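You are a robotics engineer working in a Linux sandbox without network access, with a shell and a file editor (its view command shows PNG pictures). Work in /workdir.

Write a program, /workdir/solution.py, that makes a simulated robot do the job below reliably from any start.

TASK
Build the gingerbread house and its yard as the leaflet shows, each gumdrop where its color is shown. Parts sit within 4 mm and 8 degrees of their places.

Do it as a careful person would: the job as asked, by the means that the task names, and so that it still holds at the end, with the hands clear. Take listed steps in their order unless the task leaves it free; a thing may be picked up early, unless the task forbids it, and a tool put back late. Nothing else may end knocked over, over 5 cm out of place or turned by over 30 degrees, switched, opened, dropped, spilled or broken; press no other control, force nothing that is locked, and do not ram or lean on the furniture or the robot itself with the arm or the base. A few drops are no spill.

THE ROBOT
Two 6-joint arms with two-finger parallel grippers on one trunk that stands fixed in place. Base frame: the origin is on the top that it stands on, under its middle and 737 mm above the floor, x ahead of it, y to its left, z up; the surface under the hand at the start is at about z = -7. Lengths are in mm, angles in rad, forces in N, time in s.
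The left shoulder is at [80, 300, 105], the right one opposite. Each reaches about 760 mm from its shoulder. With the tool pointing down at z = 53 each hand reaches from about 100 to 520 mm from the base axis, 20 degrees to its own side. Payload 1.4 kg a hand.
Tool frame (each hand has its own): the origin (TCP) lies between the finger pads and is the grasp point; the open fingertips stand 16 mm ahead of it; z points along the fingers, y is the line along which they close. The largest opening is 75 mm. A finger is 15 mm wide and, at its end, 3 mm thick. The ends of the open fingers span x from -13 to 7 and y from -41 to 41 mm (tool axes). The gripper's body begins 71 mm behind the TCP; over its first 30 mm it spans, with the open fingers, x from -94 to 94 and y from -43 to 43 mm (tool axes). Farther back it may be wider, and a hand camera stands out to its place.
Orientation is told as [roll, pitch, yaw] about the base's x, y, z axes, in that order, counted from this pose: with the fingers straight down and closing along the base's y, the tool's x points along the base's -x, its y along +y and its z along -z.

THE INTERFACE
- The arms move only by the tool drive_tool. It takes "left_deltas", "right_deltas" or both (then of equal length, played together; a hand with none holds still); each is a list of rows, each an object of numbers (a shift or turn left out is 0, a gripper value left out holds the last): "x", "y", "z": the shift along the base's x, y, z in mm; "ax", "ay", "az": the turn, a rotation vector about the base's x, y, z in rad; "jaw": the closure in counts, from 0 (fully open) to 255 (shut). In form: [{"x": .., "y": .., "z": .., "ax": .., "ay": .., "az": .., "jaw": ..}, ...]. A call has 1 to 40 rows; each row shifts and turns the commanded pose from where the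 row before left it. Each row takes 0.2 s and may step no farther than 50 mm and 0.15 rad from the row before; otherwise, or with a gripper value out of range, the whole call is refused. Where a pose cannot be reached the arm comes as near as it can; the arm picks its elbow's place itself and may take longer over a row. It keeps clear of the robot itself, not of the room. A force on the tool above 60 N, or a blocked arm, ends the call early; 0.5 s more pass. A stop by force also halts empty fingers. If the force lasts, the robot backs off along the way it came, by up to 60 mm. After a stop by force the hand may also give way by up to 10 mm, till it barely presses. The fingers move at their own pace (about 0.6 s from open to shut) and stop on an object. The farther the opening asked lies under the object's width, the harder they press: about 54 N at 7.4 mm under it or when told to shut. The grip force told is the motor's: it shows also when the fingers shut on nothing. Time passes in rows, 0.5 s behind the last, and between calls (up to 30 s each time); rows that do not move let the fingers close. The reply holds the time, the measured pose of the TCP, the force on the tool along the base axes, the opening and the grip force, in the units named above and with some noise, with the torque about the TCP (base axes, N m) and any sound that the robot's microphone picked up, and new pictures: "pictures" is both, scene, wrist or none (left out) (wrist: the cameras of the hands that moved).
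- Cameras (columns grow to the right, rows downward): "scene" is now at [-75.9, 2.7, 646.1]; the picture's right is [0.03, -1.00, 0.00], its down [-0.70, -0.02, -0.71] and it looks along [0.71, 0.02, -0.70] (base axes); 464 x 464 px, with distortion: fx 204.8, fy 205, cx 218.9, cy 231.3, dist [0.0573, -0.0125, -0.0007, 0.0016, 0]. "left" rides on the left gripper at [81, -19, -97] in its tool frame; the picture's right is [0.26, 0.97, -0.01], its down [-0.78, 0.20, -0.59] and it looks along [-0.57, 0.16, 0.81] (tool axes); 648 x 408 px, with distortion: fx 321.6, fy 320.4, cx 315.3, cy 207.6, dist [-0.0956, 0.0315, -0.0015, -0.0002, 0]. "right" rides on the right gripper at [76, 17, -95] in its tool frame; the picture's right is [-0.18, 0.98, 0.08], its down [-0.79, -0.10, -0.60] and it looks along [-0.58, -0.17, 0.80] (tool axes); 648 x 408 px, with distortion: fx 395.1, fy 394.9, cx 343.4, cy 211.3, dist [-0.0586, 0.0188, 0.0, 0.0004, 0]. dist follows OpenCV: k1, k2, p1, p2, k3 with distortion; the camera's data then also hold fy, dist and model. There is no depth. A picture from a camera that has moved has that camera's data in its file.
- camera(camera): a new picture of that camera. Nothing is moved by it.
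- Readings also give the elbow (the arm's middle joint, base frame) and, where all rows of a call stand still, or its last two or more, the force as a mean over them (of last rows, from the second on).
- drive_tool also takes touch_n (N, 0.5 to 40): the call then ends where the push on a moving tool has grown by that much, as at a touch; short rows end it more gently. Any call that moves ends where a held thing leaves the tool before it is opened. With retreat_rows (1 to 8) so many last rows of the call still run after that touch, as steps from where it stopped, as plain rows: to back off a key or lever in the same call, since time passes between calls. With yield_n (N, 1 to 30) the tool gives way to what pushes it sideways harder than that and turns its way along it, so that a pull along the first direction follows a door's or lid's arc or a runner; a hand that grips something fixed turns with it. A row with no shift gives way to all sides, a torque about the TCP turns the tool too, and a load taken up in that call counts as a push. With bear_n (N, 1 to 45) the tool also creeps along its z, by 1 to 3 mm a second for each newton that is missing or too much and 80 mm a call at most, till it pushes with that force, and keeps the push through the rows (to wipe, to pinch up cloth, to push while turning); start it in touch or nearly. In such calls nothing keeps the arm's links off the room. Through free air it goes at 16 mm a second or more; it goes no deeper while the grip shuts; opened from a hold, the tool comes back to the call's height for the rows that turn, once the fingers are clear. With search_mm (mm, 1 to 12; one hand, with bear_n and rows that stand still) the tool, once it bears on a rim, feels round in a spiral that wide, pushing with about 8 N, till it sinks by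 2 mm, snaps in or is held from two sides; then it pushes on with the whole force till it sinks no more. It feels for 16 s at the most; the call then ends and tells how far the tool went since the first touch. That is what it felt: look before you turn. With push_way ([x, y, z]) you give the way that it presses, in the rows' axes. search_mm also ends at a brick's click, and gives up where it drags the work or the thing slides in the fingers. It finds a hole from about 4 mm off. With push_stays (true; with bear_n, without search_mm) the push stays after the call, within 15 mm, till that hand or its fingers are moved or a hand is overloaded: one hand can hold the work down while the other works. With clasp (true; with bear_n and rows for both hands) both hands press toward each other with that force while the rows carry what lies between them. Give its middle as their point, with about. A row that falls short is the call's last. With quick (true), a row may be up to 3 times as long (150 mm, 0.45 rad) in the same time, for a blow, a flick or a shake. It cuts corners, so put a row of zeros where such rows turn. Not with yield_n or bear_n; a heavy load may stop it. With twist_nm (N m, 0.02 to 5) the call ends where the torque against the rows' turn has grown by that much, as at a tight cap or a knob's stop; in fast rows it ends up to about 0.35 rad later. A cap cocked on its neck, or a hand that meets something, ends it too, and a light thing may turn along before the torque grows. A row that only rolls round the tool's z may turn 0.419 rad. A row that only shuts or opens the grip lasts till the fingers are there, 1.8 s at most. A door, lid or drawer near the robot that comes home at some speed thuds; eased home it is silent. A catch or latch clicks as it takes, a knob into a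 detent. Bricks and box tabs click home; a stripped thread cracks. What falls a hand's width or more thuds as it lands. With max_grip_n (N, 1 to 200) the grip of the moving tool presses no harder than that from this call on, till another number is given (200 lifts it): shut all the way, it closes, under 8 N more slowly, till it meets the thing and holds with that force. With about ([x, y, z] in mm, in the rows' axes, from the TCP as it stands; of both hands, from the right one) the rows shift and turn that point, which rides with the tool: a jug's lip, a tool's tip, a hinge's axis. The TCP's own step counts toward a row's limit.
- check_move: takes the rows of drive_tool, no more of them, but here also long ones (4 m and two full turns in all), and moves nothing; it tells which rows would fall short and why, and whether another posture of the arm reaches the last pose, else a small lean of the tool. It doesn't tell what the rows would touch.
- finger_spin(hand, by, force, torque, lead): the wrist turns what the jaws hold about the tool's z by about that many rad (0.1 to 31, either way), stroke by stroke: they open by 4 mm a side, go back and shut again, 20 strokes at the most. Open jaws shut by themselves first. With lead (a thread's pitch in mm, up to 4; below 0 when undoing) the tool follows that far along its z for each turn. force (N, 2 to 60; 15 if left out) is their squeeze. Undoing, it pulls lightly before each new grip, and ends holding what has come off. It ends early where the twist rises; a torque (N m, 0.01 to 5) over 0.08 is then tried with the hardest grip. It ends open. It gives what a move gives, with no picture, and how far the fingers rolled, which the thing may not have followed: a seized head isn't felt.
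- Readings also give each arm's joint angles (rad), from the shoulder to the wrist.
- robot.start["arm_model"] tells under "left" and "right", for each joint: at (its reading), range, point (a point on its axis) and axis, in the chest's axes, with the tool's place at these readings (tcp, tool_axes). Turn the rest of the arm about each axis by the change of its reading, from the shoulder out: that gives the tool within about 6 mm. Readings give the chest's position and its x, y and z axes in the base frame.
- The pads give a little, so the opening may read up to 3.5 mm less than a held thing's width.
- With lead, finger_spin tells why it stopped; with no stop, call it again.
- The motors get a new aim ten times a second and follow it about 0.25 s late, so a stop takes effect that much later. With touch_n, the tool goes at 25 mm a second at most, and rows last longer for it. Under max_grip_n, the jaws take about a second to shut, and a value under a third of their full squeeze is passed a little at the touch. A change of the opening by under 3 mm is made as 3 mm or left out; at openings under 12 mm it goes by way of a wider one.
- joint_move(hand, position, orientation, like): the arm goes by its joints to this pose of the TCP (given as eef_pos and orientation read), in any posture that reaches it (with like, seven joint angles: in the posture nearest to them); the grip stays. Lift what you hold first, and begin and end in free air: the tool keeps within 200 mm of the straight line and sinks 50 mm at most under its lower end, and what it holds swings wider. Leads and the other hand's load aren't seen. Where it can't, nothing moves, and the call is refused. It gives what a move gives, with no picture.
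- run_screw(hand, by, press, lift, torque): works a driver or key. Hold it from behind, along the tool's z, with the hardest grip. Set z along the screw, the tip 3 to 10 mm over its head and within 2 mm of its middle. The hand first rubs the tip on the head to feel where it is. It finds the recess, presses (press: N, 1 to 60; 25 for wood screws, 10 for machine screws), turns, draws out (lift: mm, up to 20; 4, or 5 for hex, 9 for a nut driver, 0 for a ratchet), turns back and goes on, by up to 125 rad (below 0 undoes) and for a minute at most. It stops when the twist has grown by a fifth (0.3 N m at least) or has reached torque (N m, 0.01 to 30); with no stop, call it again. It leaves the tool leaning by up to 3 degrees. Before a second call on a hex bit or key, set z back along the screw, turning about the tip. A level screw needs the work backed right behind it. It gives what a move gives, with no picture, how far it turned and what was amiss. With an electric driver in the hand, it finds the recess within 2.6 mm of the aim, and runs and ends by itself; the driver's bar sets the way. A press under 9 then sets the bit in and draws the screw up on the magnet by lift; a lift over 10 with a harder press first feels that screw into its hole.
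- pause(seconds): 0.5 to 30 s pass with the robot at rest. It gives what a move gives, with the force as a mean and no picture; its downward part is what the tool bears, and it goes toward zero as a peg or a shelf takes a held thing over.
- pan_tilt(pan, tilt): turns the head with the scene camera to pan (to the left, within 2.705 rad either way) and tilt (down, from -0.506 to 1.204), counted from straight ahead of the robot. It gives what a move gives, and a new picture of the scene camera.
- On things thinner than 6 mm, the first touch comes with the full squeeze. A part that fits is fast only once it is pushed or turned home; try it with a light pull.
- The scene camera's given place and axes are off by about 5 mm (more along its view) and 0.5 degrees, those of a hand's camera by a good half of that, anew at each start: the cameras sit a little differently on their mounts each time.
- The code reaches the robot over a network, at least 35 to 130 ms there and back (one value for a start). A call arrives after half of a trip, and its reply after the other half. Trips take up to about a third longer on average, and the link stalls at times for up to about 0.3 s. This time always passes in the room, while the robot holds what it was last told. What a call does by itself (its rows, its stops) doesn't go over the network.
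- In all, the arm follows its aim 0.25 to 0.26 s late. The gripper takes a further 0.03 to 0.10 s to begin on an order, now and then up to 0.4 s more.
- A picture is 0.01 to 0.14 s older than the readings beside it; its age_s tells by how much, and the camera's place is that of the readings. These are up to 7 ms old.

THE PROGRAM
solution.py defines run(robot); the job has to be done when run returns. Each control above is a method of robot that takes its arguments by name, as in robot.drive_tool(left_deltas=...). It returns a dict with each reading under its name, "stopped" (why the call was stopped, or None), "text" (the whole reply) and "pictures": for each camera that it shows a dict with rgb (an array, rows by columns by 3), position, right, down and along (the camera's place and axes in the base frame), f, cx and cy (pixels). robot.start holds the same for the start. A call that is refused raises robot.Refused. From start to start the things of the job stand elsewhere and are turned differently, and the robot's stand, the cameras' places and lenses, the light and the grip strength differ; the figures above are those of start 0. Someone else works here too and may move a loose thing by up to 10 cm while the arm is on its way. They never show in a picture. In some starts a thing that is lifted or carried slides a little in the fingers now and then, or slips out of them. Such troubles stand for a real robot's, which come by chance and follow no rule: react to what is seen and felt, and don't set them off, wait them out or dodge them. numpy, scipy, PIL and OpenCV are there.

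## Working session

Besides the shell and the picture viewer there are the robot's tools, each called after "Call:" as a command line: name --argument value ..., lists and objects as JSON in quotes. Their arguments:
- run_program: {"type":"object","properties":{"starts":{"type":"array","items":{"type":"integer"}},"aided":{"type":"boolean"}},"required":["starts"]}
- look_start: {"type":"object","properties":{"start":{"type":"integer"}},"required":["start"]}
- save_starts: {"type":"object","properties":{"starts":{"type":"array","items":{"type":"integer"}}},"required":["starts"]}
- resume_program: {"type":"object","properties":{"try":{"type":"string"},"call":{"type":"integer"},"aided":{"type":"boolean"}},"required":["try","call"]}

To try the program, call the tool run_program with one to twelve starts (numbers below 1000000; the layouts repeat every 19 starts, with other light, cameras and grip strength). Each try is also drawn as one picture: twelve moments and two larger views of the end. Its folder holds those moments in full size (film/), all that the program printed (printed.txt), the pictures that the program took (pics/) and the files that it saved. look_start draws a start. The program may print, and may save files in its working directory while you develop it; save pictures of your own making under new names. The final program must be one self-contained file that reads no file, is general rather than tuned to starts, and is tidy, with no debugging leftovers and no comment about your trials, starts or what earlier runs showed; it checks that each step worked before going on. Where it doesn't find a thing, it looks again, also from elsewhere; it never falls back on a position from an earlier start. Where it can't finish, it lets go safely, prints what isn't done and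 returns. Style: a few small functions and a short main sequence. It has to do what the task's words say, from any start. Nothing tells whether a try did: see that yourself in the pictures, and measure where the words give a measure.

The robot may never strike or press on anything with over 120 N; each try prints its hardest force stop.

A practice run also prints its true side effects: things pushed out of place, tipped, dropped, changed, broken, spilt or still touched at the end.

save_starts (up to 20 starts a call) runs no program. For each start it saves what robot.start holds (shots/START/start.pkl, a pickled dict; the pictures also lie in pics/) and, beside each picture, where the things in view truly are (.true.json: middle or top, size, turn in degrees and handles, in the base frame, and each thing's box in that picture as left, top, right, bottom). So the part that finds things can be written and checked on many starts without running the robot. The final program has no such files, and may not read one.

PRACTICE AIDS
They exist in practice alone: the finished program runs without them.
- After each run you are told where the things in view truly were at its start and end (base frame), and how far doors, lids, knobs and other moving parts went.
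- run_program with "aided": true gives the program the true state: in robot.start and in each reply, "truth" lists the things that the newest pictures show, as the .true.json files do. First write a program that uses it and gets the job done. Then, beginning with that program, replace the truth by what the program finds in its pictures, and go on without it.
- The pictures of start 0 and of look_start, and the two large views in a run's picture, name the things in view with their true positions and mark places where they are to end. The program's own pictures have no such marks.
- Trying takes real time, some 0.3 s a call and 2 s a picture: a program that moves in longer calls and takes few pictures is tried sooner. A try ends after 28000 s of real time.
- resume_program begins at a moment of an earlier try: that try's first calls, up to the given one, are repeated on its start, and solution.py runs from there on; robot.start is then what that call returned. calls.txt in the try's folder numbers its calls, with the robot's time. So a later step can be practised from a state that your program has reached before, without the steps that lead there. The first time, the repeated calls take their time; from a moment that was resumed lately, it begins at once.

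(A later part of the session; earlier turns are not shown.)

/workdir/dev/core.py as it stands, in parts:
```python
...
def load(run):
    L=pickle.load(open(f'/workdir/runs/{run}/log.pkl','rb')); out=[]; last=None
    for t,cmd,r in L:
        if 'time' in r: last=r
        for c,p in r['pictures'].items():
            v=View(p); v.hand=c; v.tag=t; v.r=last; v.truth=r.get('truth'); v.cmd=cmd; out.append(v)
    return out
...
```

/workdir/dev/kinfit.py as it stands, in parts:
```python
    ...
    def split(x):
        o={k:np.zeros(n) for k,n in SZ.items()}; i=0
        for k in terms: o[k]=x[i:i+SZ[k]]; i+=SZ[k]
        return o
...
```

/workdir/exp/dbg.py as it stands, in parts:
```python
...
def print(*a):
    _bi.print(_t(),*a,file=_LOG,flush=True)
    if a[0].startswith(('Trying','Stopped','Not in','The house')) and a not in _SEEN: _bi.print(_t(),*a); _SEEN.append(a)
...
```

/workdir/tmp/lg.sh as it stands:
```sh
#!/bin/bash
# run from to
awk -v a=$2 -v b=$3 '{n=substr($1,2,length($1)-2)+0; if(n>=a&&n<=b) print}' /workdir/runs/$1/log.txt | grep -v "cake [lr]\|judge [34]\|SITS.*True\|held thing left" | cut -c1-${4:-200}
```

View /workdir/tmp/a.png

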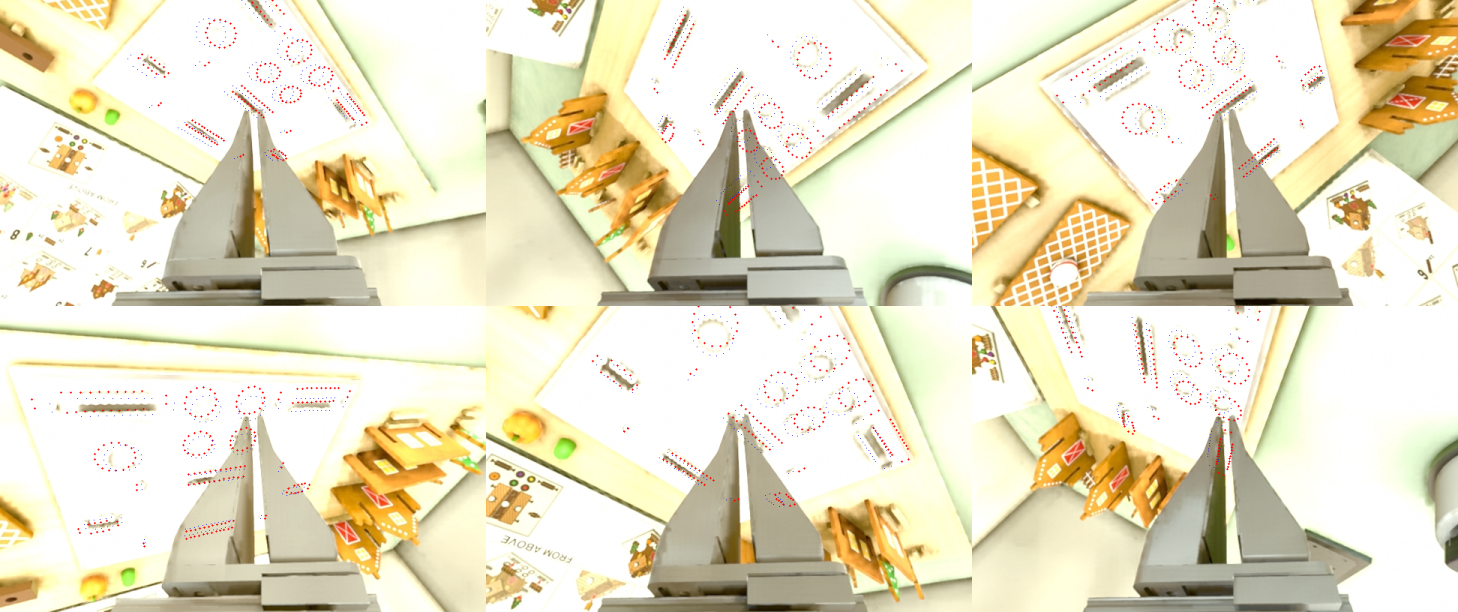

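```bash
cd /workdir && export OMP_NUM_THREADS=1 && cat > tmp/t76.py <<'E'
import glob,re,sys,collections
G=collections.defaultdict(list)
for f in sorted(glob.glob('runs/0[45]*/log.txt')):
    if int(f[5:8])<44: continue
    name=None
    for l in open(f):
        m=re.search(r'INSPECT ([a-z ]+) \[',l)
        if m: name=m.group(1).split()[-1]
        if ' grip ' in l:
            w=l.split('grip ')[1].split()
            G[name].append((float(w[1][1:]),f[5:8]+'_'+f.split('start')[1][:-8],' '.join(w[2:])))
for n in sys.argv[1:]:
    print(n)
    for g in sorted(G[n]): print('  ',*g)
E
python3 tmp/t76.py chimney; bash tmp/lg.sh 057_start328 1020 1145 150 | grep -v "SITS\|held" | head -24; cat tmp/tr.py | head -20; python3 tmp/tr.py 057_start328 right 497 519 chimney | cut -c1-170
```

```text
chimney
   17.9 050_114 18.0/5.7
   18.0 057_323 17.9/5.1
   18.1 049_112 17.9/4.7
   18.1 050_118 18.1/4.8
   18.1 052_214 18.1/6.4
   18.1 054_302 18.0/4.6
   18.1 057_328 16.8/0.0 15.9/0.0 15.0/0.0 13.8/0.0 12.9/0.2
   18.1 057_328 17.0/49.6
   18.1 057_328 17.9/11.0
   18.2 048_108 26.1/0.0 18.6/7.8
   18.2 049_119 18.7/8.2
   18.2 053_222 18.0/5.1
   18.2 054_222 18.0/5.2
   18.2 057_327 17.9/5.1
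   18.5 048_107 27.3/0.1 18.3/5.5
   18.5 052_202 18.2/3.6
   18.5 053_218 18.8/10.8
   18.6 048_106 27.3/0.1 18.7/8.9
   18.6 049_123 18.2/7.2
   18.6 050_113 18.2/3.3
   18.6 050_120 18.4/4.1
   18.6 052_215 18.0/3.4
   18.6 053_220 17.6/0.0 16.6/0.1 15.7/0.0 14.6/0.1 13.7/0.0
   18.6 053_220 18.5/5.8
   18.6 054_303 18.5/4.2
   18.7 049_120 18.4/4.3
   18.8 048_110 26.0/0.1 19.1/5.4
   18.8 048_53 26.8/0.0 18.4/4.0
   18.8 049_111 18.9/6.8
   18.8 049_128 18.9/6.1
   18.8 049_53 18.4/5.5
   18.8 052_204 18.9/7.3
   18.8 054_301 18.6/4.4
   18.8 057_319 18.4/2.8
   18.9 048_103 26.0/0.1 18.7/3.3
   18.9 052_205 17.4/0.1 16.4/0.1 15.3/0.0 14.5/0.1 13.4/0.1
   18.9 052_205 18.5/4.4
   19.0 048_102 26.1/0.0 19.2/5.2
   19.0 053_217 18.6/2.8
   19.1 053_216 19.0/4.1
   19.2 049_124 18.9/4.9
   19.2 050_124 19.1/4.9
   19.2 052_200 19.4/7.0
   19.2 053_212 19.2/3.0
   19.2 057_325 19.2/5.7
   19.3 050_115 18.0/0.0 17.0/0.2 16.1/0.0 15.1/0.1 14.2/0.1
   19.3 050_115 18.7/2.1 17.0/4.5
   19.3 050_116 19.2/4.7
   19.3 054_305 18.3/0.0 17.1/0.0 16.2/0.1 15.3/0.0 14.1/0.1
   19.3 054_305 19.2/4.3
   19.3 054_307 18.9/3.0
[1025] INSPECT yellow gumdrop [189.9 -88.2   1.9] moved 1.4 tilt 0 q0.74 m0.80
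[1025]   PLAN right cost 1.7 to [-84.8  19.2   0. ] hold [-1.6  1.6 23.5] tilts 20 20
[1033]    judge 1 (0.4 -0.0 0.0 | -0.0 0.0 0.0) q0.68 m0.54
[1048]    grip True w15.0 17.0/0.0 16.1/0.0 15.0/0.2 14.3/1.2 13.8/1.5
[1050]    judge 1 (-0.1 -0.1 -0.1 | -0.0 0.0 -0.0) q0.13 m0.00
[1052] Trying again: the yellow gumdrop slipped out of the fingers.
[1071] INSPECT yellow gumdrop [193.2 -88.8  -2.7] moved 9.7 tilt 63 q0.31 m0.37
[1074] INSPECT yellow gumdrop [191.4 -86.3  -1.7] moved 3.3 tilt 50 q0.38 m0.45
[1074]   PLAN right cost 6.2 to [-84.8  19.2   0. ] hold [-0.  -8.9 22. ] tilts 22 50
[1081]    judge 1 (0.4 -0.1 0.0 | -0.0 -0.0 0.0) q0.20 m0.27
[1105]    grip False w15.0 17.0/0.1 15.9/0.0 15.0/0.1 13.8/0.1 13.8/0.1 12.7/0.0 11.7/0.1 10.8/0.2
[1107] Trying again: the fingers missed the yellow gumdrop.
[1124] INSPECT chimney [ 28.6   2.4 110.3] moved 4.5 tilt 0 q0.33 m0.40
[1126] INSPECT chimney [ 29.    2.6 110.8] moved 0.7 tilt 0 q0.39 m0.41
[1128]   upright pumpkin 1 set()
[1132]   upright green gumdrop 2 {0}
[1140] INSPECT chimney [ 0.1  5.9 11.8] moved 103.2 tilt 88 q0.41 m0.31
[1142] INSPECT chimney [-0.5  2.8 13.3] moved 3.5 tilt 88 q0.40 m0.28
[1142] Trying again: no hand can take the chimney to its place.
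import sys,pickle,numpy as np
np.set_printoptions(precision=1,suppress=True,linewidth=200)
D=pickle.load(open(f'/workdir/runs/{sys.argv[1]}/shots.pkl','rb')); side=sys.argv[2]; a,b=map(int,sys.argv[3:5]); name=sys.argv[5] if len(sys.argv)>5 else None
T={s['call']:s for s in D[0]}
for n in range(a,b+1):
    c,tag,kw,r=D[5][n-1]
    if c=='camera': print(n,c,kw,[(t['centre'],t['tilt']) for t in T[n]['truth'] or [] if name and name in t['name']])
    elif c=='drive_tool': print(n,'%.1f'%r['time'],np.array(r[side+'_eef_pos']),np.array(r[side+'_wrist_force']),r[side+'_opening'],r[side+'_grip_force'],(r['stopped'] or '')[:60])
497 881.1 [ 568.7 -280.9   87. ] [-1.2  0.3 -0.2] 41.2 0.0 
498 882.5 [ 569.2 -281.3   86. ] [1.  0.4 0.6] 38.2 0.0 
499 883.8 [ 569.5 -281.    86.1] [ 0.  -0.1  0.1] 34.3 0.1 
500 884.9 [ 569.1 -281.5   85.7] [-0.2 -0.3  0.2] 30.1 0.1 
501 889.9 [ 492.6 -285.9   85.2] [-1.8 -0.3 -0.4] 30.1 0.0 
502 891.0 [ 497.  -287.4   84.3] [-0.2 -0.3  0.6] 30.1 0.0 
503 892.0 [ 494.3 -287.5   80.4] [0.5 0.4 0. ] 30.1 0.1 
504 893.1 [ 495.8 -288.3   84.5] [-0.7  0.5  0. ] 30.1 0.0 
505 camera {'camera': 'right'} [([511.0, -288.0, 30.0], 0)]
506 894.8 [ 500.9 -288.9   66.5] [-0.5  0.4 -0.4] 30.1 0.1 
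507 896.0 [ 503.2 -288.1   58.3] [-0.4 -0.3  0. ] 30.1 0.0 
508 897.0 [ 507.3 -288.5   53.3] [0.6 0.6 0.5] 30.1 0.0 
509 898.1 [ 508.  -288.7   50.5] [-0.6  0.4 -0.7] 30.1 0.0 
510 899.1 [ 507.1 -288.    50.6] [-1.9 -0.4 -0.4] 30.1 0.1 
511 900.2 [ 507.9 -287.7   50.9] [ 0.6 -0.2  0.1] 30.1 0.1 
512 901.2 [ 507.9 -288.1   50.8] [0.1 0.2 0.3] 30.1 0.3 
513 902.3 [ 508.2 -287.2   50.5] [0.5 0.3 0.4] 30.1 0.1 
514 903.7 [ 508.2 -287.3   50.6] [ 0.8 -0.6  0.2] 30.1 0.1 
515 904.8 [ 508.3 -287.6   50.6] [0.  0.4 1. ] 17.0 49.6 
516 905.3 [ 508.2 -287.5   51.1] [-0.2  0.  -1.8] 15.4 18.2 stopped in row 1 (right hand): the held thing left the tool;
517 906.6 [ 506.5 -287.2   59.7] [ 0.4 -0.7 -0.1] 17.7 0.0 
518 camera {'camera': 'right'} [([511.0, -289.0, 30.0], 0)]
519 907.8 [ 506.4 -287.4   60.2] [ 0.8  0.5 -0.1] 29.9 0.1 
```

```bash
cd /workdir && export OMP_NUM_THREADS=1 && python3 - <<'E'
import pickle,glob,numpy as np,cv2
R=[]
for f in glob.glob('shots/*/start.pkl'):
    st=pickle.load(open(f,'rb')); R+= [(np.median(st['pictures'][k]['rgb'].max(2)[:150]),f.split('/')[1]+k[0]) for k in('left','right')]
for d in glob.glob('runs/05[4-7]*'):
    for k in ('left','right'):
        fs=sorted(glob.glob(d+f'/pics/0[0-4]?_{k}.png'))[1:6]
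        R.append((np.mean([np.percentile(cv2.imread(x).min(2),85) for x in fs]),d[-3:]+k[0]))
print(' '.join(f'{n}:{v:.0f}' for v,n in sorted(R)))
E
```

```text
3l:105 36l:112 1l:119 34l:119 17r:123 26l:123 17l:124 311l:126 27r:127 31l:130 8l:131 302l:133 21l:134 22l:135 27l:136 317r:136 32l:136 37l:136 33l:139 16l:141 301r:143 317l:145 36r:145 312r:146 9r:147 13l:148 325r:148 24l:149 311r:149 316r:149 9l:151 312l:152 10l:154 301l:154 0r:155 22r:156 34r:156 30l:157 14l:159 30r:159 310l:159 2l:160 32r:160 3r:160 0l:161 222r:161 18l:162 302r:163 19l:163 24r:164 29l:164 31r:164 305r:164 13r:165 307r:165 8r:165 25l:166 14r:167 16r:167 23l:167 2r:167 28l:170 7l:170 310r:171 7r:172 313r:174 325l:174 38l:175 327r:175 15l:176 323l:177 20l:177 35l:177 12l:178 328l:179 37r:179 4l:179 6l:179 25r:180 33r:180 327l:181 4r:181 305l:181 319l:181 328r:181 307l:182 18r:184 222l:187 19r:188 323r:188 26r:189 6r:189 314l:193 11l:193 5l:194 315l:195 12r:196 319r:196 303r:197 314r:197 35r:198 38r:200 11r:201 5r:202 316l:202 318l:205 15r:206 303l:210 10r:212 1r:213 28r:214 313l:215 29r:215 20r:217 21r:221 315r:232 23r:247 318r:255
```

```bash
cd /workdir && export OMP_NUM_THREADS=1 && cat exp/jaw2.py | head -40; python3 tmp/tr.py 057_start328 right 540 561 chimney | cut -c1-120 | sed -n '1,4p;18,22p';  python3 tmp/tr.py 057_start328 right 1026 1051 yellow | cut -c1-150 | sed -n '1,4p;13,30p'; python3 tmp/tr.py 057_start328 right 1088 1106 yellow | cut -c1-150; grep -l "jaw2\|JAW" runs/0*/solution.py | head -3; python3 tmp/t76.py gumdrop pumpkin roof ridge wall gable tree fence | awk '{m=0; for(i=3;i<=NF;i++){split($i,a,"/"); if(a[2]+0>m)m=a[2]+0}; if(NF==1||m>16||(n~/gumdrop|pumpkin/&&m>4.5))print; if(NF==1)n=$1}'
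```

```text
def run(robot):
    import pickle
    r=robot.start; side=min(('left','right'),key=lambda s:r[s+'_eef_pos'][2])
    class A(Arm):
        def __init__(s): s.robot,s.side,s.reply,s.held,s.per_mm,s.log=robot,side,r,None,1.0,[]
        def send(s,rows):
            s.reply=robot.drive_tool(**{side+'_deltas':rows}); s.log.append((round(75*(1-rows[-1]['jaw']/255),2),s.opening,s.grip_force))
    arm=A(); out=[]; J=lambda a:{"jaw":float(255*(1-a/75))}
    for i in range(N):
        arm.set_jaws(W+4); arm.send([J(W+7.5),J(W+11),J(W+14.5),J(W+10)]); arm.log=[]
        ok=arm.squeeze(W-1.3,2); out.append(list(arm.log))
        if not ok: break
    pickle.dump(out,open('jaw.pkl','wb'))
    print(len(out),np.histogram([q[-1][2] for q in out],[0,1.2,1.8,2.3,2.8,3.3,3.8,4.3,8,60])[0]); print(out[-1][:20]); print([q[-6:] for q in out if q[-1][2]>6][:3])
540 963.7 [ 568.2 -283.1   88.4] [-0.4  0.2  0. ] 40.7 0.0 
541 965.0 [ 568.7 -282.9   87.5] [0.  1.3 0.5] 36.8 0.1 
542 966.3 [ 569.  -282.9   87.6] [-0.4  0.5 -0.4] 33.8 0.1 
543 967.2 [ 567.8 -282.7   85.3] [1.  0.4 0. ] 29.9 0.1 
557 988.4 [ 511.3 -295.7   50.2] [-0.8  0.4 -0.7] 29.9 0.0 
558 989.8 [ 511.3 -295.7   50.2] [ 1.3  0.7 -0.2] 29.9 0.1 
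559 991.1 [ 509.3 -295.3   48.3] [-0.6  0.5 -0.7] 17.9 11.0 
560 992.5 [ 508.8 -295.3   57.6] [-0.7 -0.4 -0.2] 17.9 10.6 
561 994.0 [ 509.2 -294.8   72.8] [-3.   1.2 -1.1] 17.9 10.7 
1026 1864.4 [ 561.  -113.3   97.1] [1.1 0.4 0.3] 37.0 0.1 
1027 1865.2 [ 561.3 -114.6   96.9] [-0.8  0.  -0.3] 34.0 0.1 
1028 1866.5 [ 560.9 -113.7   96.2] [0.7 0.2 0.2] 29.9 0.1 
1029 1867.8 [ 561.3 -113.2   96.3] [0.1 0.4 0.3] 26.0 0.1 
1038 1881.0 [539.1 -99.7  37.7] [-2.6 -0.2 -0.5] 26.0 0.0 
1039 1882.5 [ 539.2 -100.    37.9] [ 0.3 -0.8  0.3] 26.0 0.0 
1040 1883.5 [538.5 -99.9  37.4] [-0.4  0.2  0.2] 17.0 0.0 
1041 1884.5 [ 538.6 -100.1   38.4] [ 0.3 -0.2  0.3] 26.0 0.1 
1042 1885.4 [538.7 -99.9  38.7] [1.1 0.4 0.2] 16.1 0.0 
1043 1886.4 [ 538.7 -100.1   38.5] [0.4 0.9 1. ] 26.0 0.0 
1044 1887.5 [538.7 -99.8  38.7] [ 0.7 -0.4  0.3] 15.0 0.2 
1045 1888.5 [ 538.8 -100.1   38.7] [-0.3  0.1 -0.8] 26.0 0.0 
1046 1889.5 [538.7 -99.8  38.7] [-0.4 -0.4 -0.2] 14.3 1.2 
1047 1890.6 [ 538.8 -100.1   38.7] [0.7 0.2 0.6] 26.2 0.2 
1048 1891.6 [ 539.3 -100.6   38.7] [-0.3 -0.5 -0.2] 13.8 1.5 stopped in row 1 (right hand): the held thing left the tool;
1049 1892.9 [ 539.6 -100.8   49.5] [-1.4 -1.2 -0.3] 14.0 0.1 
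1050 camera {'camera': 'right'} [([541.0, -103.0, 19.0], 0)]
1051 1894.2 [ 539.6 -100.6   49.7] [-0.1  0.7  0. ] 26.0 0.0 
1088 2009.1 [537.3 -91.3  33.6] [-1.2 -1.1  0.1] 22.1 0.2 
1089 2010.5 [537.3 -91.3  33.6] [-0.9  0.   0. ] 22.1 0.0 
1090 2011.4 [538.1 -90.8  33.8] [1.7 1.6 0. ] 17.0 0.1 
1091 2012.4 [539.9 -90.7  33.5] [ 0.   0.2 -0.1] 21.9 0.1 
1092 2013.5 [538.7 -91.2  33.2] [-1.9 -1.1 -0.3] 15.9 0.0 
1093 2014.3 [538.7 -91.1  33.3] [-0.7  0.  -0.3] 21.9 0.1 
1094 2015.4 [538.2 -91.5  32.8] [-1.3 -1.8  0. ] 15.0 0.1 
1095 2016.2 [538.7 -91.5  33.3] [ 0.4 -0.1  0.8] 21.9 0.0 
1096 2017.2 [537.9 -91.5  33.4] [-0.3 -1.4  0.3] 13.8 0.1 
1097 2018.2 [538.3 -91.4  33.5] [0.6 0.5 1.5] 21.6 0.0 
1098 2019.3 [537.9 -91.2  33.6] [-0.6  0.  -0.8] 13.8 0.1 
1099 2020.3 [538.6 -90.6  33.4] [0.4 0.1 4. ] 21.6 0.0 
1100 2021.2 [538.  -90.   32.5] [4.4 2.4 0.3] 12.7 0.0 
1101 2022.2 [539.3 -91.6  34.3] [-0.2 -0.4  0.8] 21.6 0.1 
1102 2023.2 [538.9 -90.9  34.6] [-0.3 -0.5 -0.6] 11.7 0.1 
1103 2024.1 [538.5 -91.1  33.7] [0.7 0.8 0.7] 21.6 0.1 
1104 2025.1 [538.6 -91.2  32.5] [1.1 1.1 0.2] 10.8 0.2 
1105 2026.1 [538.8 -91.3  33.7] [ 0.   0.  -0.6] 21.6 0.0 
1106 2027.0 [538.7 -91.3  33.8] [-0.6 -0.3 -1. ] 21.6 0.0 
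runs/049_start111/solution.py
runs/049_start112/solution.py
runs/049_start119/solution.py
gumdrop
   14.9 050_114 17.1/0.0 16.2/0.1 15.1/0.9 13.6/6.2
   15.7 053_217 17.5/0.1 16.6/0.1 15.6/1.2 14.2/7.3
   15.9 052_200 17.6/0.1 17.6/0.1 16.6/0.1 14.8/10.5
   16.0 050_115 18.2/0.1 17.3/0.0 16.3/0.1 15.6/0.7 14.2/8.4
pumpkin
roof
   18.3 048_53 16.8/52.5
   18.3 048_53 16.8/54.9
ridge
   21.2 048_53 20.6/21.5
wall
   6.0 048_110 5.2/16.5
   6.0 048_53 5.0/17.7
   6.0 048_53 5.2/19.1
   6.0 049_128 5.3/8.9 4.7/50.7
   6.0 049_53 4.8/54.5
   6.0 049_53 5.4/16.9
   6.0 052_204 5.4/8.6 5.1/17.2
gable
   5.8 052_214 5.2/8.7 5.2/8.5 4.4/50.9
   5.8 053_222 5.1/8.2 4.4/16.2
   5.8 054_222 5.1/8.0 4.4/51.7
   6.0 048_110 4.6/55.3
   6.0 048_53 5.0/54.4
   6.0 048_53 5.0/55.1
   6.0 049_128 5.3/8.2 4.7/16.3
   6.0 049_53 5.4/16.5
   6.0 049_53 5.4/17.7
   6.1 048_103 5.5/8.5 4.7/51.6
   6.2 050_115 4.8/49.5
tree
   5.8 049_112 5.1/8.9 4.5/52.4
   5.8 052_214 5.2/8.9 4.4/51.3
   5.8 057_323 5.1/8.6 4.1/53.8
   5.8 057_327 5.3/8.9 4.6/50.4
   5.8 057_328 5.1/17.9
   5.8 057_328 5.1/18.6
   6.0 048_110 4.4/0.1 2.7/0.1 1.5/0.1 0.8/0.1 0.0/42.4
   6.0 048_110 5.2/16.7
   6.0 048_110 5.2/19.2
   6.0 048_110 5.2/19.3
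   6.0 048_53 5.2/17.4
   6.0 048_53 5.2/17.5
   6.0 049_123 4.4/0.1 2.8/0.0 1.6/0.0 0.0/45.3
   6.0 049_128 5.3/8.4 4.7/50.9
   6.0 049_128 5.3/8.4 5.3/8.7 4.7/50.9
   6.0 049_53 5.2/16.3
   6.0 049_53 5.2/16.5
   6.0 052_204 5.4/8.6 4.6/51.5
   6.2 050_115 2.9/0.0 3.6/0.2 1.4/0.1 0.0/33.7
   6.2 050_115 4.8/49.1
fence
   5.8 057_328 5.1/17.4
   6.0 048_110 5.2/18.4
   6.2 050_115 4.8/49.2
```

```bash
cd /workdir && export OMP_NUM_THREADS=1 && cat > tmp/t77.py <<'E'
import glob,re,sys,pickle,collections,numpy as np
F={'gable':13,'wall':13,'fence':13,'tree':13,'roof':6,'ridge':9,'chimney':3,'pumpkin':2.5,'gumdrop':2}
G=collections.defaultdict(list)
for d in sorted(glob.glob('runs/05[4-9]*')):
    tr=pickle.load(open(d+'/shots.pkl','rb'))[5]
    for l in open(d+'/log.txt'):
        m=re.search(r'INSPECT ([a-z ]+) \[',l)
        if m: name=m.group(1).split()[-1]
        m=re.search(r'PLAN (\w+) .*hold \[(.*)\] tilts (\d+)',l)
        if m: side=m.group(1); hold=float(m.group(2).split()[2]); tl=m.group(3)
        if ' grip True' in l:
            n=int(l[1:l.index(']')]); w=l.split('grip ')[1].split(); k=len(w)-2; W=float(w[1][1:])
            first=n-(2*k-1); notch=np.mean([t[3][side+'_opening'] for t in tr[first-5:first] if side+'_opening' in t[3]])
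            aim=W-.7-F[name]/7+3*(F[name]<3); out=[]
            for i in range(k):
                aim=notch+round(aim-notch); r=tr[first+2*i][3]
                o=r[side+'_opening']
                if i==k-1 and r[side+'_grip_force']<30: o=np.mean([t[3][side+'_opening'] for t in tr[first+2*i:first+2*i+3] if side+'_opening' in t[3]])
                out.append((aim,o,r[side+'_grip_force'])); aim-=.8
            G[name].append((d[5:8]+d[-3:]+side[0],W,hold,tl,out))
pickle.dump(G,open('tmp/grips.pkl','wb'))
for n in ('chimney','roof','ridge','pumpkin'):
    print(n)
    for r,W,h,tl,out in G[n]: print('  ',r,W,h,tl,*[f'| o-w{o-W:+.2f} o-t{o-a:.2f} F{f}' for a,o,f in out if f>.5])
for n in ('gable','gumdrop'): print(n,*[f'{o-a:.1f}/{f:.0f}' for r,W,h,tl,out in G[n] for a,o,f in out[-1:]])
E
python3 tmp/t77.py
```

```text
chimney
   054222r 18.2 37.8 20 | o-w-0.20 o-t1.10 F5.2
   054301r 18.8 33.7 20 | o-w-0.20 o-t0.90 F4.4
   054302r 18.1 39.1 20 | o-w-0.10 o-t0.90 F4.6
   054303r 18.6 33.7 20 | o-w-0.10 o-t1.00 F4.2
   054305r 19.3 33.7 20 | o-w-0.10 o-t0.80 F4.3
   054307r 19.3 34.4 10 | o-w-0.40 o-t0.50 F3.0
   057319r 18.8 33.7 20 | o-w-0.40 o-t0.60 F2.8
   057323r 18.0 37.8 20 | o-w-0.10 o-t1.00 F5.1
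   057325r 19.2 37.8 20 | o-w+0.00 o-t1.10 F5.7
   057327r 18.2 37.8 20 | o-w-0.30 o-t0.80 F5.1
   057328r 18.1 37.8 20 | o-w-1.10 o-t-0.10 F49.6
   057328r 18.1 36.8 30 | o-w-0.20 o-t1.00 F11.0
roof
   054222l 17.7 25.9 30 | o-w-0.40 o-t1.10 F5.4
   054222r 17.7 25.0 0 | o-w-0.40 o-t1.40 F8.1
   054301l 18.3 24.9 40 | o-w-0.60 o-t0.60 F8.1
   054301r 18.3 25.0 0 | o-w-0.60 o-t1.30 F7.8
   054302l 17.6 24.9 40 | o-w+0.00 o-t1.40 F7.4
   054302r 17.6 25.0 0 | o-w-0.10 o-t1.50 F7.3
   054303r 18.1 24.9 40 | o-w-0.30 o-t1.50 F8.0
   054303r 18.1 25.0 0 | o-w-0.30 o-t1.00 F5.4
   054305l 18.8 23.8 20 | o-w-0.20 o-t1.20 F6.5
   054305r 18.8 25.0 0 | o-w-0.20 o-t1.80 F8.3
   054307r 18.8 24.9 40 | o-w-0.20 o-t1.20 F6.4
   054307r 18.8 25.0 0 | o-w-0.20 o-t1.20 F5.6
   057319l 18.3 24.9 40 | o-w+0.00 o-t1.10 F4.7 | o-w-0.30 o-t1.80 F9.2
   057319r 18.3 25.0 0 | o-w-0.20 o-t1.50 F7.6
   057323l 17.5 25.9 30 | o-w-0.50 o-t1.00 F6.4
   057323r 17.5 25.0 0 | o-w-0.50 o-t0.80 F4.5 | o-w-0.90 o-t1.40 F7.8
   057325r 18.7 23.6 50 | o-w-0.50 o-t1.40 F8.1
   057325r 18.7 25.0 0 | o-w-0.50 o-t1.10 F7.2
   057327l 17.7 25.9 30 | o-w-0.20 o-t1.50 F7.9
   057327r 17.7 25.0 0 | o-w-0.20 o-t1.30 F6.7
   057328r 17.7 23.6 50 | o-w+0.00 o-t1.50 F7.2
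   057328r 17.7 25.0 0 | o-w+0.00 o-t2.00 F5.1 | o-w-0.20 o-t2.80 F8.9
ridge
   054222r 20.4 20.8 20 | o-w-0.30 o-t1.90 F9.6
   054301r 21.1 20.8 20 | o-w-0.40 o-t2.00 F11.7
   054302r 20.3 20.8 20 | o-w-0.10 o-t1.80 F8.5
   054303r 20.9 20.8 20 | o-w-0.40 o-t1.70 F9.6
   054305r 21.7 20.3 30 | o-w-0.40 o-t2.00 F9.9
   054307r 21.7 20.8 20 | o-w-0.30 o-t1.70 F9.0
   057319r 21.1 20.8 20 | o-w-0.30 o-t1.70 F9.8
   057323r 20.2 20.3 30 | o-w-0.20 o-t1.60 F7.8 | o-w-0.90 o-t1.90 F10.0
   057323r 20.2 22.0 20 | o-w-0.20 o-t2.10 F11.3
   057325r 21.6 20.8 20 | o-w-0.50 o-t1.90 F11.7
   057327r 20.5 20.3 30 | o-w-0.50 o-t1.60 F9.2
   057328r 20.4 20.8 20 | o-w-0.20 o-t1.80 F8.9
pumpkin
   054222r 27.2 24.9 10 | o-w-0.30 o-t0.20 F0.8 | o-w-0.30 o-t1.20 F3.9
   054301r 28.1 23.9 40 | o-w-1.10 o-t0.80 F2.7
   054302r 27.0 24.5 7 | o-w-0.50 o-t0.30 F1.4 | o-w-0.90 o-t0.90 F4.3
   054303r 27.9 24.5 10 | o-w-0.40 o-t0.20 F1.1 | o-w-0.60 o-t1.00 F3.6
   054305r 29.0 24.2 20 | o-w-0.20 o-t0.30 F0.6 | o-w-0.50 o-t1.00 F3.1
   054307r 28.9 24.5 10 | o-w-1.00 o-t0.50 F2.1
   055310r 28.0 22.5 0 | o-w-1.00 o-t-0.40 F2.5
   055311r 28.6 22.5 0 | o-w-0.80 o-t0.80 F3.6
   055312r 28.2 22.1 10 | o-w-0.60 o-t0.60 F2.8
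   055313r 27.6 24.5 0 | o-w-0.40 o-t0.70 F3.5
   056314r 28.6 22.5 0 | o-w-0.70 o-t0.60 F3.2
   056315r 27.8 22.5 0 | o-w-0.50 o-t0.50 F2.9
   056316r 27.7 22.9 20 | o-w-1.20 o-t0.50 F3.2
   056317r 27.2 23.4 30 | o-w-0.10 o-t0.10 F0.9 | o-w-0.50 o-t0.70 F3.6
   057319r 28.2 24.5 10 | o-w-1.10 o-t0.70 F3.4
   057323r 26.9 23.4 30 | o-w-0.40 o-t0.50 F2.5
   057325r 28.8 24.5 8 | o-w-0.30 o-t0.10 F1.1 | o-w-0.60 o-t0.80 F3.3
   057327r 27.3 23.4 30 | o-w-0.80 o-t0.30 F1.7 | o-w-1.10 o-t1.00 F3.6
   057328r 27.2 24.5 10 | o-w-0.50 o-t0.70 F2.9
gable 1.7/52 3.1/14 1.6/10 1.7/14 1.9/9 2.5/16 1.2/13 2.7/16 1.9/12 1.9/11 1.5/14 1.9/13 2.1/14 2.0/14 2.0/14 2.0/14 1.8/13 2.1/15 2.1/13 2.3/9 2.5/9 2.1/13
gumdrop 0.2/2 0.4/3 0.5/2 0.8/2 0.5/2 0.8/3 0.2/2 0.8/3 0.4/1 0.7/3 0.8/3 1.0/3 0.9/3 0.2/2 0.4/2 0.5/1 0.4/2 0.8/3 -0.6/2 0.8/3 0.5/3 0.6/1 0.8/3 0.8/3 0.4/2 0.8/3 0.2/2 0.2/2 0.5/2 0.2/2 0.8/3 0.6/2 0.7/3 0.3/1 0.4/2 -0.4/2 0.7/3 0.8/2 1.0/3 0.5/2 0.2/2 0.8/3 -0.2/3 0.5/1 -0.3/3 0.5/3 0.5/3 0.9/4 0.2/1 0.1/2 0.4/2 -0.7/1 0.7/3 0.7/3 0.4/1 -0.1/2 0.3/2 0.3/2 0.3/2 0.3/2 -0.3/2 0.6/2 0.2/2 0.5/2 0.1/2 0.8/3 -0.7/1 0.8/3 -0.7/2 1.5/3 0.5/2 0.2/2 0.8/2 0.8/3 -0.8/2 0.6/3 0.5/2 0.6/2 0.4/2 0.7/3 0.2/2 -0.3/2 0.2/2 0.5/2 0.5/2 0.5/2 0.7/2 0.7/2 0.4/3 0.4/1 -0.6/1 0.4/2 0.2/2 0.5/2 0.4/2 -0.2/2 0.2/2 0.5/2 0.9/2
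```

```bash
cd /workdir && ls runs | sed -n '1,400p' | grep -v "^0[0-3]" | tr '\n' ' '; grep -l "jaw.pkl" runs/*/solution.py | tr '\n' ' '; cat exp/jaw.py; ls tmp | tr '\n' ' '; ls *.md dev 2>/dev/null
```

```text
040_start53 041_start53 042_start53 043_start53 044_start53 045_start53 046_start53 047_start14 048_start100 048_start101 048_start102 048_start103 048_start104 048_start105 048_start106 048_start107 048_start108 048_start109 048_start110 048_start53 049_start111 049_start112 049_start119 049_start120 049_start123 049_start124 049_start128 049_start53 050_start113 050_start114 050_start115 050_start116 050_start118 050_start120 050_start124 051_start123 051_start7 052_start200 052_start202 052_start204 052_start205 052_start214 052_start215 053_start212 053_start216 053_start217 053_start218 053_start220 053_start222 054_start222 054_start301 054_start302 054_start303 054_start305 054_start307 055_start310 055_start311 055_start312 055_start313 056_start314 056_start315 056_start316 056_start317 057_start318 057_start319 057_start323 057_start325 057_start327 057_start328 runs/039_start53/solution.py runs/039_start8/solution.py runs/043_start53/solution.py runs/045_start53/solution.py runs/046_start53/solution.py runs/047_start14/solution.py import numpy as np, pickle
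def run(robot):
    r=robot.start
    side='right'
    def go(ask,rows=(),opts={},**k):
        nonlocal r
        n=robot.drive_tool(**{side+'_deltas':[{"jaw":float(255*(1-ask/75)),**k},*rows]},**opts)
        print('%.1f ask %.2f -> %.1f/%.1f t%.1f'%(r[side+'_opening'],ask,n[side+'_opening'],n[side+'_grip_force'],n['time']-r['time']),n['stopped']); r=n
    def by(d,**k): go(r[side+'_opening']+d,**k)
a.png b.png bm.sh c.png cam.py col.npy col.pkl d.png e.py explib.py findcake.py fr.py fr2.py fr3.py grid.py grips.pkl jaw.pkl kin.py kin2.py lg.sh ly.sh m.png mkcol.py mkref.py mkref1.txt mkref2.txt mont.py o0.txt o1 o1.pkl o1.txt o2 o2.pkl o2.txt pl.sh r2.py r3.py r4.py rect.py ref.py self.pkl sol_old.py solution_038.py t1.py t10.py t11.py t12.py t13.py t14.py t15.py t16.py t17.py t18.py t2.py t20.py t21.py t22.py t23.py t24.py t25.py t26.py t27.py t28.py t3.py t30.py t31.py t32.py t33.py t34.py t35.py t36.py t37.py t38.py t3b.py t4.py t40.py t41.py t42.py t43.py t44.py t45.py t46.py t47.py t48.py t49.py t5.py t50.py t51.py t52.py t53.py t54.py t55.py t56.py t57.py t6.py t60.py t61.py t62.py t63.py t64.py t65.py t66.py t7.py t70.py t71.py t72.py t73.py t74.py t75.py t76.py t77.py t8.py t9.py tab.py tab.txt tr.py train.py true13.pkl tt.py v009.py dev:
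cake.pkl
cakefit.py
core.py
ed.py
kinfit.py
kinfit2.py
mounts.pkl
off.py
poses.pkl
sol.py
sol_old.py
t1.py
t2.py
t3.py
t4.py
t5.py
t6.py
```

```bash
cd /workdir && for r in 040_start53 041_start53 042_start53 043_start53 044_start53 045_start53 046_start53 047_start14; do echo "== $r"; head -c 1700 runs/$r/printed.txt | sed 's/ None//' | tr '\n' ';'; echo; done
```

```text
== 040_start53
19.2 ask 14.48 -> 14.6/0.1 t1.5;time: 1773.3;left_eef_pos: [319.5, 338.4, 281.6];left_orientation: [-0.002, -0.654, 0.155];left_wrist_force: [0.0, 0.0, -0.1];left_mean force: [-0.18, -0.3, -0.02];left_ft_torque: [-0.01, 0.02, -0.02];left_opening: 25.6;left_grip_force: 0.1;left_joint angles: [-0.145, -0.298, 0.0, 1.513, 1.272, 1.576, 0.007];left_elbow: [3.0, 291.9, 356.9];right_eef_pos: [178.8, -255.3, 34.1];right_orientation: [0.032, 0.55, -1.272];right_wrist_force: [-0.1, -0.3, -0.3];right_mean force: [0.05, 0.07, -0.1];right_ft_torque: [0.01, -0.01, 0.03];right_opening: 14.6;right_grip_force: 0.1;right_joint angles: [-0.468, -0.115, 0.0, 2.541, 1.093, 1.161, 0.735];right_elbow: [50.9, -295.0, 367.0];right joints allow a turn about the tool's z of: [0.698, -0.873];chest position: [0.0, -0.1, 104.9];chest axes: [[1.0, 0.0, 0.0], [0.0, 1.0, 0.0], [0.0, 0.0, 1.0]];head pan, tilt: [-0.038, 1.058];14.6 ask 18.60 -> 18.6/0.0 t1.4;18.6 ask 14.60 -> 14.6/0.0 t1.1;
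== 041_start53
19.2 ask 14.48 -> 14.6/0.1 t1.5;14.6 ask 18.60 -> 18.6/0.0 t0.9;18.6 ask 14.60 -> 14.6/0.1 t1.0;
== 042_start53
19.2 ask 14.66 -> 14.6/2.2 t1.0;14.6 ask 14.60 -> 14.6/1.9 t0.9;14.6 ask 18.60 -> 18.6/0.0 t1.3;18.6 ask 14.60 -> 14.6/0.1 t1.8;14.6 ask 18.60 -> 18.6/0.0 t1.4;18.6 ask 14.05 -> 13.6/0.1 t0.8;13.6 ask 17.60 -> 17.6/0.0 t1.3;17.6 ask 13.05 -> 12.6/0.1 t0.9;12.6 ask 16.60 -> 16.6/0.0 t0.8;16.6 ask 12.60 -> 12.6/0.0 t1.0;
== 043_start53

== 044_start53
P1 -0.4/1.5 0.0/1.5 -0.4/1.6 -0.2/1.5 -0.2/1.1 0.0/1.5 0.0/1.1 0.0/1.5;P1s 0.0/1.2 0.0/1.4 -0.2/1.3 0.0/1.4 0.0/1.5 0.0/1.4 0.0/1.5 0.2/1.0;P2 0.0/1.5 0.0/1.2 0.0/1.5 0.0/1.2 0.0/1.4 0.0/1.5 0.0/1.5 0.0/1.2;P1b 0.0/1.8 0.0/1.8 0.0/1.2 0.0/1.8 0.0/1.2 0.0/1.8 0.0/1.7 0.0/1.8;P3 -0.4/1.4 0.0/1.4 -0.2/1.3 -0.6/1.5 0.0/1.4 0.0/1.4 0.4/1.5 0.2/1.2;P4 0.0/1.0 0.0/1.1 0.0/1.0 0.0/1.1 0.0/1.0 0.0/1.0 0.0/1.1 0.0/1.0;P5 -1.0/1.3 -1.0/1.2 -1.2/1.1 -1.6/1.5 -1.0/1.3 -1.0/1.5 -1.4/1.1 -1.0/1.2;P6 0.0/0.8 0.0/0.9 0.0/0.8 0.0/0.8 0.0/0.9 0.0/0.8 0.0/0.8 0.0/0.9;P7 0.0/0.9 0.0/0.8 0.0/0.8 0.0/0.9 0.0/0.9 0.0/0.8 0.0/0.9 0.0/0.8;P8 0.0/1.5 0.0/1.4 0.0/1.4 0.0/1.5 0.0/1.4 0.0/1.5 0.0/1.4 0.0/1.4;P9 0.0/3.4 0.0/5.1 0.0/4.2 0.0/5.4 0.0/5.1 0.0/5.4 0.0/4.9 -0.4/3.2;
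== 045_start53

== 046_start53
100 [99  0  0  1  0  0  0  0  0];[(34.5, 35.0, 0.2), (38.39, 38.0, 0.0), (34.45, 34.0, 0.2), (29.42, 29.0, 0.1), (38.0, 38.0, 0.1), (34.5, 35.0, 0.1), (38.39, 38.0, 0.1), (34.45, 34.0, 0.1), (28.42, 28.0, 0.0), (38.0, 38.0, 0.1), (34.5, 35.0, 0.1), (38.39, 38.0, 0.0), (34.45, 34.0, 0.1), (27.42, 27.6, 2.7)];[];
== 047_start14
80 [ 0 32 25 12 10  1  0  0  0];[(21.7, 21.1, 0.1), (24.81, 25.2, 0.1), (21.76, 22.2, 0.0), (16.6, 16.3, 0.0), (25.2, 25.2, 0.0), (21.7, 21.1, 0.1), (24.81, 25.2, 0.0), (21.76, 22.2, 0.1), (15.6, 15.5, 1.9)];[];
```

```bash
cd /workdir && for r in 039_start53 043_start53 044_start53 045_start53; do echo "== $r"; n=$(grep -n "^def run" runs/$r/solution.py | tail -1 | cut -d: -f1); tail -n +$n runs/$r/solution.py | cut -c1-220 | head -42; done; head -c 1500 runs/039_start53/printed.txt; cat runs/045_start53/printed.txt | head; tail -3 runs/045_start53/calls.txt
```

```text
== 039_start53
def run(robot):
    rng=np.random.default_rng(1); out=[]; r=robot.start
    def go(ask,mode):
        nonlocal r
        row={"jaw":float(255*(1-ask/75))}
        if mode: row["z"]=0.02*(1 if len(out)%2 else -1)
        n=robot.drive_tool(left_deltas=[row]+[{}]*(2 if mode==2 else 0))
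        out.append((mode,r['left_opening'],ask,n['left_opening'],n['time']-r['time'],n['left_grip_force'])); r=n
    for mode in (0,0,1):
        for i in range(60):
            go(r['left_opening']+rng.uniform(3.5,6) if r['left_opening']<17 else 20,mode)
            go(r['left_opening']-rng.uniform(3.5,6),mode)
    pickle.dump(out,open('jaw.pkl','wb'))
== 043_start53
def run(robot):
    rng=np.random.default_rng(1); out=[]; r=robot.start
    side='right' if abs(r['right_opening']-31.6)<0.5 else 'left'
    def go(ask,mode=0):
        nonlocal r
        row={"jaw":float(255*(1-ask/75))}
        n=robot.drive_tool(**{side+'_deltas':[row]+[{}]*(3 if mode==1 else 0)})
        out.append((mode,r[side+'_opening'],ask,n[side+'_opening'],n['time']-r['time'],n[side+'_grip_force'])); r=n
    for i in range(400):
        go(r[side+'_opening']+rng.integers(5,8))
        go(rng.uniform(25.8,28.2),int(i>=300))
    pickle.dump(out,open('jaw.pkl','wb'))
== 044_start53
def run(robot):
    r=robot.start; side='right'
    J=lambda a,**k:{"jaw":float(255*(1-a/75)),**k}
    def go(rows):
        nonlocal r
        n=robot.drive_tool(**{side+'_deltas':rows}); out='%.1f/%.1f'%(n[side+'_opening']-r[side+'_opening'],n['time']-r['time']); r=n; return out
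    go([{"z":30},{"z":30}])
    pats={'P1':lambda o:[J(o+6,z=2),J(o,z=-2)],'P1s':lambda o:[J(o+6,z=0.1),J(o,z=-0.1)],'P2':lambda o:[J(o+6),J(o)],
      'P1b':lambda o:[J(o+6,z=2),{},J(o,z=-2)],'P3':lambda o:[J(o+3.5),J(o+7),J(o)],'P4':lambda o:[J(o+1.2),J(o)],'P5':lambda o:[J(o+2.5),J(o-1)],'P6':lambda o:[J(o+0.7)],'P7':lambda o:[J(o-0.7)],'P8':lambda o:[J(o+25),J
    for k,p in pats.items():
        go([J(20)]); print(k,*[go(p(r[side+'_opening'])) for i in range(8)])
== 045_start53
def run(robot):
    r=robot.start; side='right'; out=[]
    J=lambda a,**k:{"jaw":float(255*(1-a/75)),**k}
    def go(*asks):
        nonlocal r
        r=robot.drive_tool(**{side+'_deltas':[J(a) for a in asks]}); return r[side+'_opening'],r[side+'_grip_force']
    o=r[side+'_opening']
    for i in range(360):
        off=(0.28,0.36,0.42)[i%3]
        o,f=go(o+3.5,o+7,o+10.5,o+5); aim=28.1; seq=[]
        for k in range(4):
            aim=o-round(o-aim); o,f=go(aim+off); seq.append((round(aim,1),o,f))
            if f>=1.3: break
            o,f=go(o+4); aim-=0.8
        out.append((off,seq))
    pickle.dump(out,open('jaw.pkl','wb'))
2324 3310.3 s drive_tool
2325 3311.6 s drive_tool
2326 3312.7 s drive_tool
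```

```bash
cd /workdir && grep -B4 "grip True w17.7" runs/057_start328/log.txt | grep "PLAN\|grip" | cut -c1-120; cat > solution.py <<'E'
import numpy as np, pickle
def run(robot):
    r=robot.start; side='right'; out=[]; rng=np.random.default_rng(0)
    J=lambda a,**k:{"jaw":float(255*(1-a/75)),**k}
    def go(rows,**o):
        nonlocal r
        t=r['time']; r=robot.drive_tool(**{side+'_deltas':rows},**o); return r[side+'_opening'],r[side+'_grip_force'],round(r['time']-t,1)
    wide=r[side+'_opening']; print(wide)
    pats={'A':lambda a:([J(a)],{}),'B':lambda a:([J(a,z=.01)],{}),'D':lambda a:([J(a,z=.01),J(a+1.2,z=-.01)],{}),'C':lambda a:([J(a)],{'max_grip_n':8})}
    for name,p in pats.items():
        line=[]
        for a in np.arange(18.2,15.3,-.1):
            w=go([J(wide)])[0]; rows,o=p(a); res=go(rows,**o); out.append((name,w,a,*res)); line.append('%.1f>%.1f:%.1f/%.0f/%.1f'%(w,a,*res))
        print(name,*line)
    pickle.dump(out,open('jaw.pkl','wb'))
E
```

```text
[343]   PLAN right cost 1.6 to [28.8 32.6 76. ] hold [ 4.4  7.6 23.6] tilts 50 23
[357]    grip True w17.7 17.7/7.2
[398]   PLAN right cost 1.0 to [ 28.8 -32.6  76. ] hold [ 0.8 -1.3 25. ] tilts 0 42
[413]    grip True w17.7 17.7/5.1 17.5/8.9
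```

Call:
resume_program --try "057_start328" --call 412

```text
start 328: the program ran to its end; ended at 1024 s after 232 calls; force stops 0; side effects: ginger roof0 is still touched; picture: runs/058_start328/film.png
truly, at the start (base frame, mm): gingerbread gable middle [410.0, 200.0, 62.0], turned 93.0 degrees; gingerbread wall middle [279.0, 193.0, 41.0], turned 93.0 degrees; gingerbread fence middle [401.0, 345.0, 25.0], turned 95.0 degrees; gingerbread tree middle [293.0, 324.0, 44.0], turned -99.0 degrees; gingerbread roof middle [303.0, -260.0, 27.0], turned -85.0 degrees; gingerbread gable middle [462.0, 199.0, 62.0], turned 96.0 degrees; gingerbread wall middle [345.0, 196.0, 41.0], turned 93.0 degrees; gingerbread fence middle [453.0, 332.0, 25.0], turned 98.0 degrees; gingerbread tree middle [337.0, 327.0, 44.0], turned 93.0 degrees; gingerbread roof middle [380.0, -262.0, 27.0], turned 98.0 degrees; chocolate ridge middle [478.0, -243.0, 23.0], turned 87.0 degrees; wafer chimney middle [511.0, -288.0, 30.0], turned -120.0 degrees; yellow gumdrop middle [541.0, -103.0, 19.0], turned 178.0 degrees; purple gumdrop middle [501.0, -169.0, 19.0], turned -57.0 degrees; marzipan pumpkin middle [439.0, -344.0, 23.0], turned -20.0 degrees; iced cake board middle [352.0, -28.0, 18.0], turned -87.0 degrees
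truly, at the end (base frame, mm): gingerbread gable middle [419.0, -25.0, 69.0], turned 93.0 degrees; gingerbread wall middle [377.0, 10.0, 48.0], turned -177.0 degrees; gingerbread fence middle [401.0, 345.0, 25.0], turned 95.0 degrees; gingerbread tree middle [293.0, 324.0, 44.0], turned -99.0 degrees; gingerbread roof middle [303.0, -260.0, 27.0], turned -88.0 degrees; gingerbread gable middle [340.0, -29.0, 69.0], turned 93.0 degrees; gingerbread wall middle [382.0, -65.0, 48.0], turned -177.0 degrees; gingerbread fence middle [453.0, 332.0, 25.0], turned 98.0 degrees; gingerbread tree middle [337.0, 327.0, 44.0], turned 93.0 degrees; gingerbread roof middle [378.0, 11.0, 98.0], turned -177.0 degrees; chocolate ridge middle [478.0, -243.0, 23.0], turned 87.0 degrees; wafer chimney middle [511.0, -288.0, 30.0], turned -120.0 degrees; red gumdrop middle [502.0, -420.0, 19.0], turned 34.0 degrees; green gumdrop middle [288.0, -468.0, 6.0], turned 14.0 degrees; marzipan pumpkin middle [439.0, -344.0, 23.0], turned -20.0 degrees; iced cake board middle [352.0, -29.0, 18.0], turned -87.0 degrees
/0/0.9 29.7>18.1:18.2/2/1.0 30.1>18.0:18.2/1/5.6 29.2>17.9:18.4/1/5.7 29.4>17.8:17.9/3/1.0 29.9>17.7:17.2/11/1.2 29.2>17.6:17.9/3/1.1 29.9>17.5:16.3/47/1.2 29.4>17.4:17.2/11/1.1 29.2>17.3:16.3/49/1.4 29.4>17.2:16.3/49/1.2 29.4>17.1:16.3/50/1.3 29.4>17.0:16.3/49/1.2 29.2>16.9:16.3/49/1.3 29.2>16.8:17.7/6/0.8 29.7>16.7:17.7/6/1.8 29.7>16.6:17.5/11/1.8 29.4>16.5:17.2/11/1.0 29.2>16.4:17.2/14/1.2 29.2>16.3:17.2/13/1.2 29.2>16.2:17.2/13/1.2 29.2>16.1:17.2/13/0.8 29.2>16.0:17.2/13/1.2 29.2>15.9:17.2/17/1.3 29.2>15.8:17.2/16/1.0 29.2>15.7:17.2/18/1.0 29.2>15.6:17.2/18/1.0 29.2>15.5:17.2/19/1.2 29.2>15.4:17.2/19/1.2
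B 29.2>18.2:18.4/1/1.3 29.4>18.1:18.4/0/5.6 29.4>18.0:17.5/9/1.2 29.4>17.9:17.5/10/1.3 29.4>17.8:17.9/3/1.0 29.9>17.7:16.6/42/1.2 29.4>17.6:17.9/3/1.0 29.9>17.5:17.5/11/1.3 29.4>17.4:17.5/10/1.1 29.4>17.3:16.3/48/1.3 29.2>17.2:16.3/49/1.2 29.2>17.1:16.3/49/1.2 29.2>17.0:16.6/49/0.8 29.2>16.9:16.3/49/1.6 29.2>16.8:17.7/6/1.9 29.7>16.7:17.7/7/1.7 29.7>16.6:17.5/11/1.7 29.4>16.5:17.5/11/1.8 29.4>16.4:17.2/11/1.1 29.2>16.3:17.2/13/1.3 29.2>16.2:17.2/13/1.2 29.2>16.1:17.2/13/1.2 29.2>16.0:17.2/17/1.3 29.2>15.9:17.2/18/1.3 29.2>15.8:17.2/18/1.3 29.2>15.7:17.2/19/1.0 29.2>15.6:17.2/19/1.1 29.2>15.5:17.2/19/1.2 29.2>15.4:17.2/19/1.2
D 29.2>18.2:18.4/1/1.0 29.4>18.1:18.4/0/1.1 29.4>18.0:20.5/0/2.0 29.4>17.9:17.5/9/1.4 29.4>17.8:17.9/3/1.4 29.9>17.7:17.5/10/1.4 29.4>17.6:17.9/2/1.2 29.9>17.5:17.5/11/1.4 29.4>17.4:17.2/12/1.5 29.2>17.3:17.2/12/1.4 29.2>17.2:18.4/0/1.9 29.4>17.1:18.4/0/2.0 29.4>17.0:17.9/3/1.0 29.9>16.9:17.2/12/1.5 29.2>16.8:17.7/7/1.3 29.7>16.7:17.7/6/1.0 29.7>16.6:17.2/13/1.5 29.2>16.5:17.2/15/1.2 29.2>16.4:17.2/13/1.4 29.2>16.3:17.2/13/1.5 29.2>16.2:17.2/13/1.5 29.2>16.1:17.2/13/1.4 29.2>16.0:17.2/13/1.5 29.2>15.9:16.6/49/2.0 29.2>15.8:16.3/51/1.4 29.2>15.7:16.3/50/1.2 29.2>15.6:16.3/50/1.2 29.2>15.5:17.5/11/1.0 29.4>15.4:17.5/11/1.1
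C 29.4>18.2:17.9/2/1.3 29.9>18.1:17.7/4/2.0 29.9>18.0:19.8/0/1.4 29.9>17.9:18.2/2/1.4 30.1>17.8:17.5/10/1.3 29.4>17.7:19.3/0/1.4 29.4>17.6:19.3/0/1.4 29.4>17.5:17.5/10/1.2 29.4>17.4:17.7/6/2.0 29.7>17.3:17.7/6/1.5 29.7>17.2:16.3/48/1.7 29.2>17.1:17.7/6/1.4 29.7>17.0:17.7/6/1.5 29.7>16.9:17.0/49/1.4 29.2>16.8:17.7/7/1.4 29.7>16.7:17.7/5/1.5 29.7>16.6:17.5/11/1.8 29.4>16.5:17.7/6/1.5 29.7>16.4:17.7/6/1.4 29.7>16.3:17.5/11/1.4 29.4>16.2:17.7/6/1.5 29.7>16.1:17.5/11/1.7 29.4>16.0:17.2/12/1.4 29.2>15.9:17.2/12/1.7 29.2>15.8:17.2/12/1.7 29.2>15.7:17.5/11/1.4 29.4>15.6:17.7/6/1.5 29.7>15.5:17.7/6/1.6 29.7>15.4:17.7/5/1.6
```

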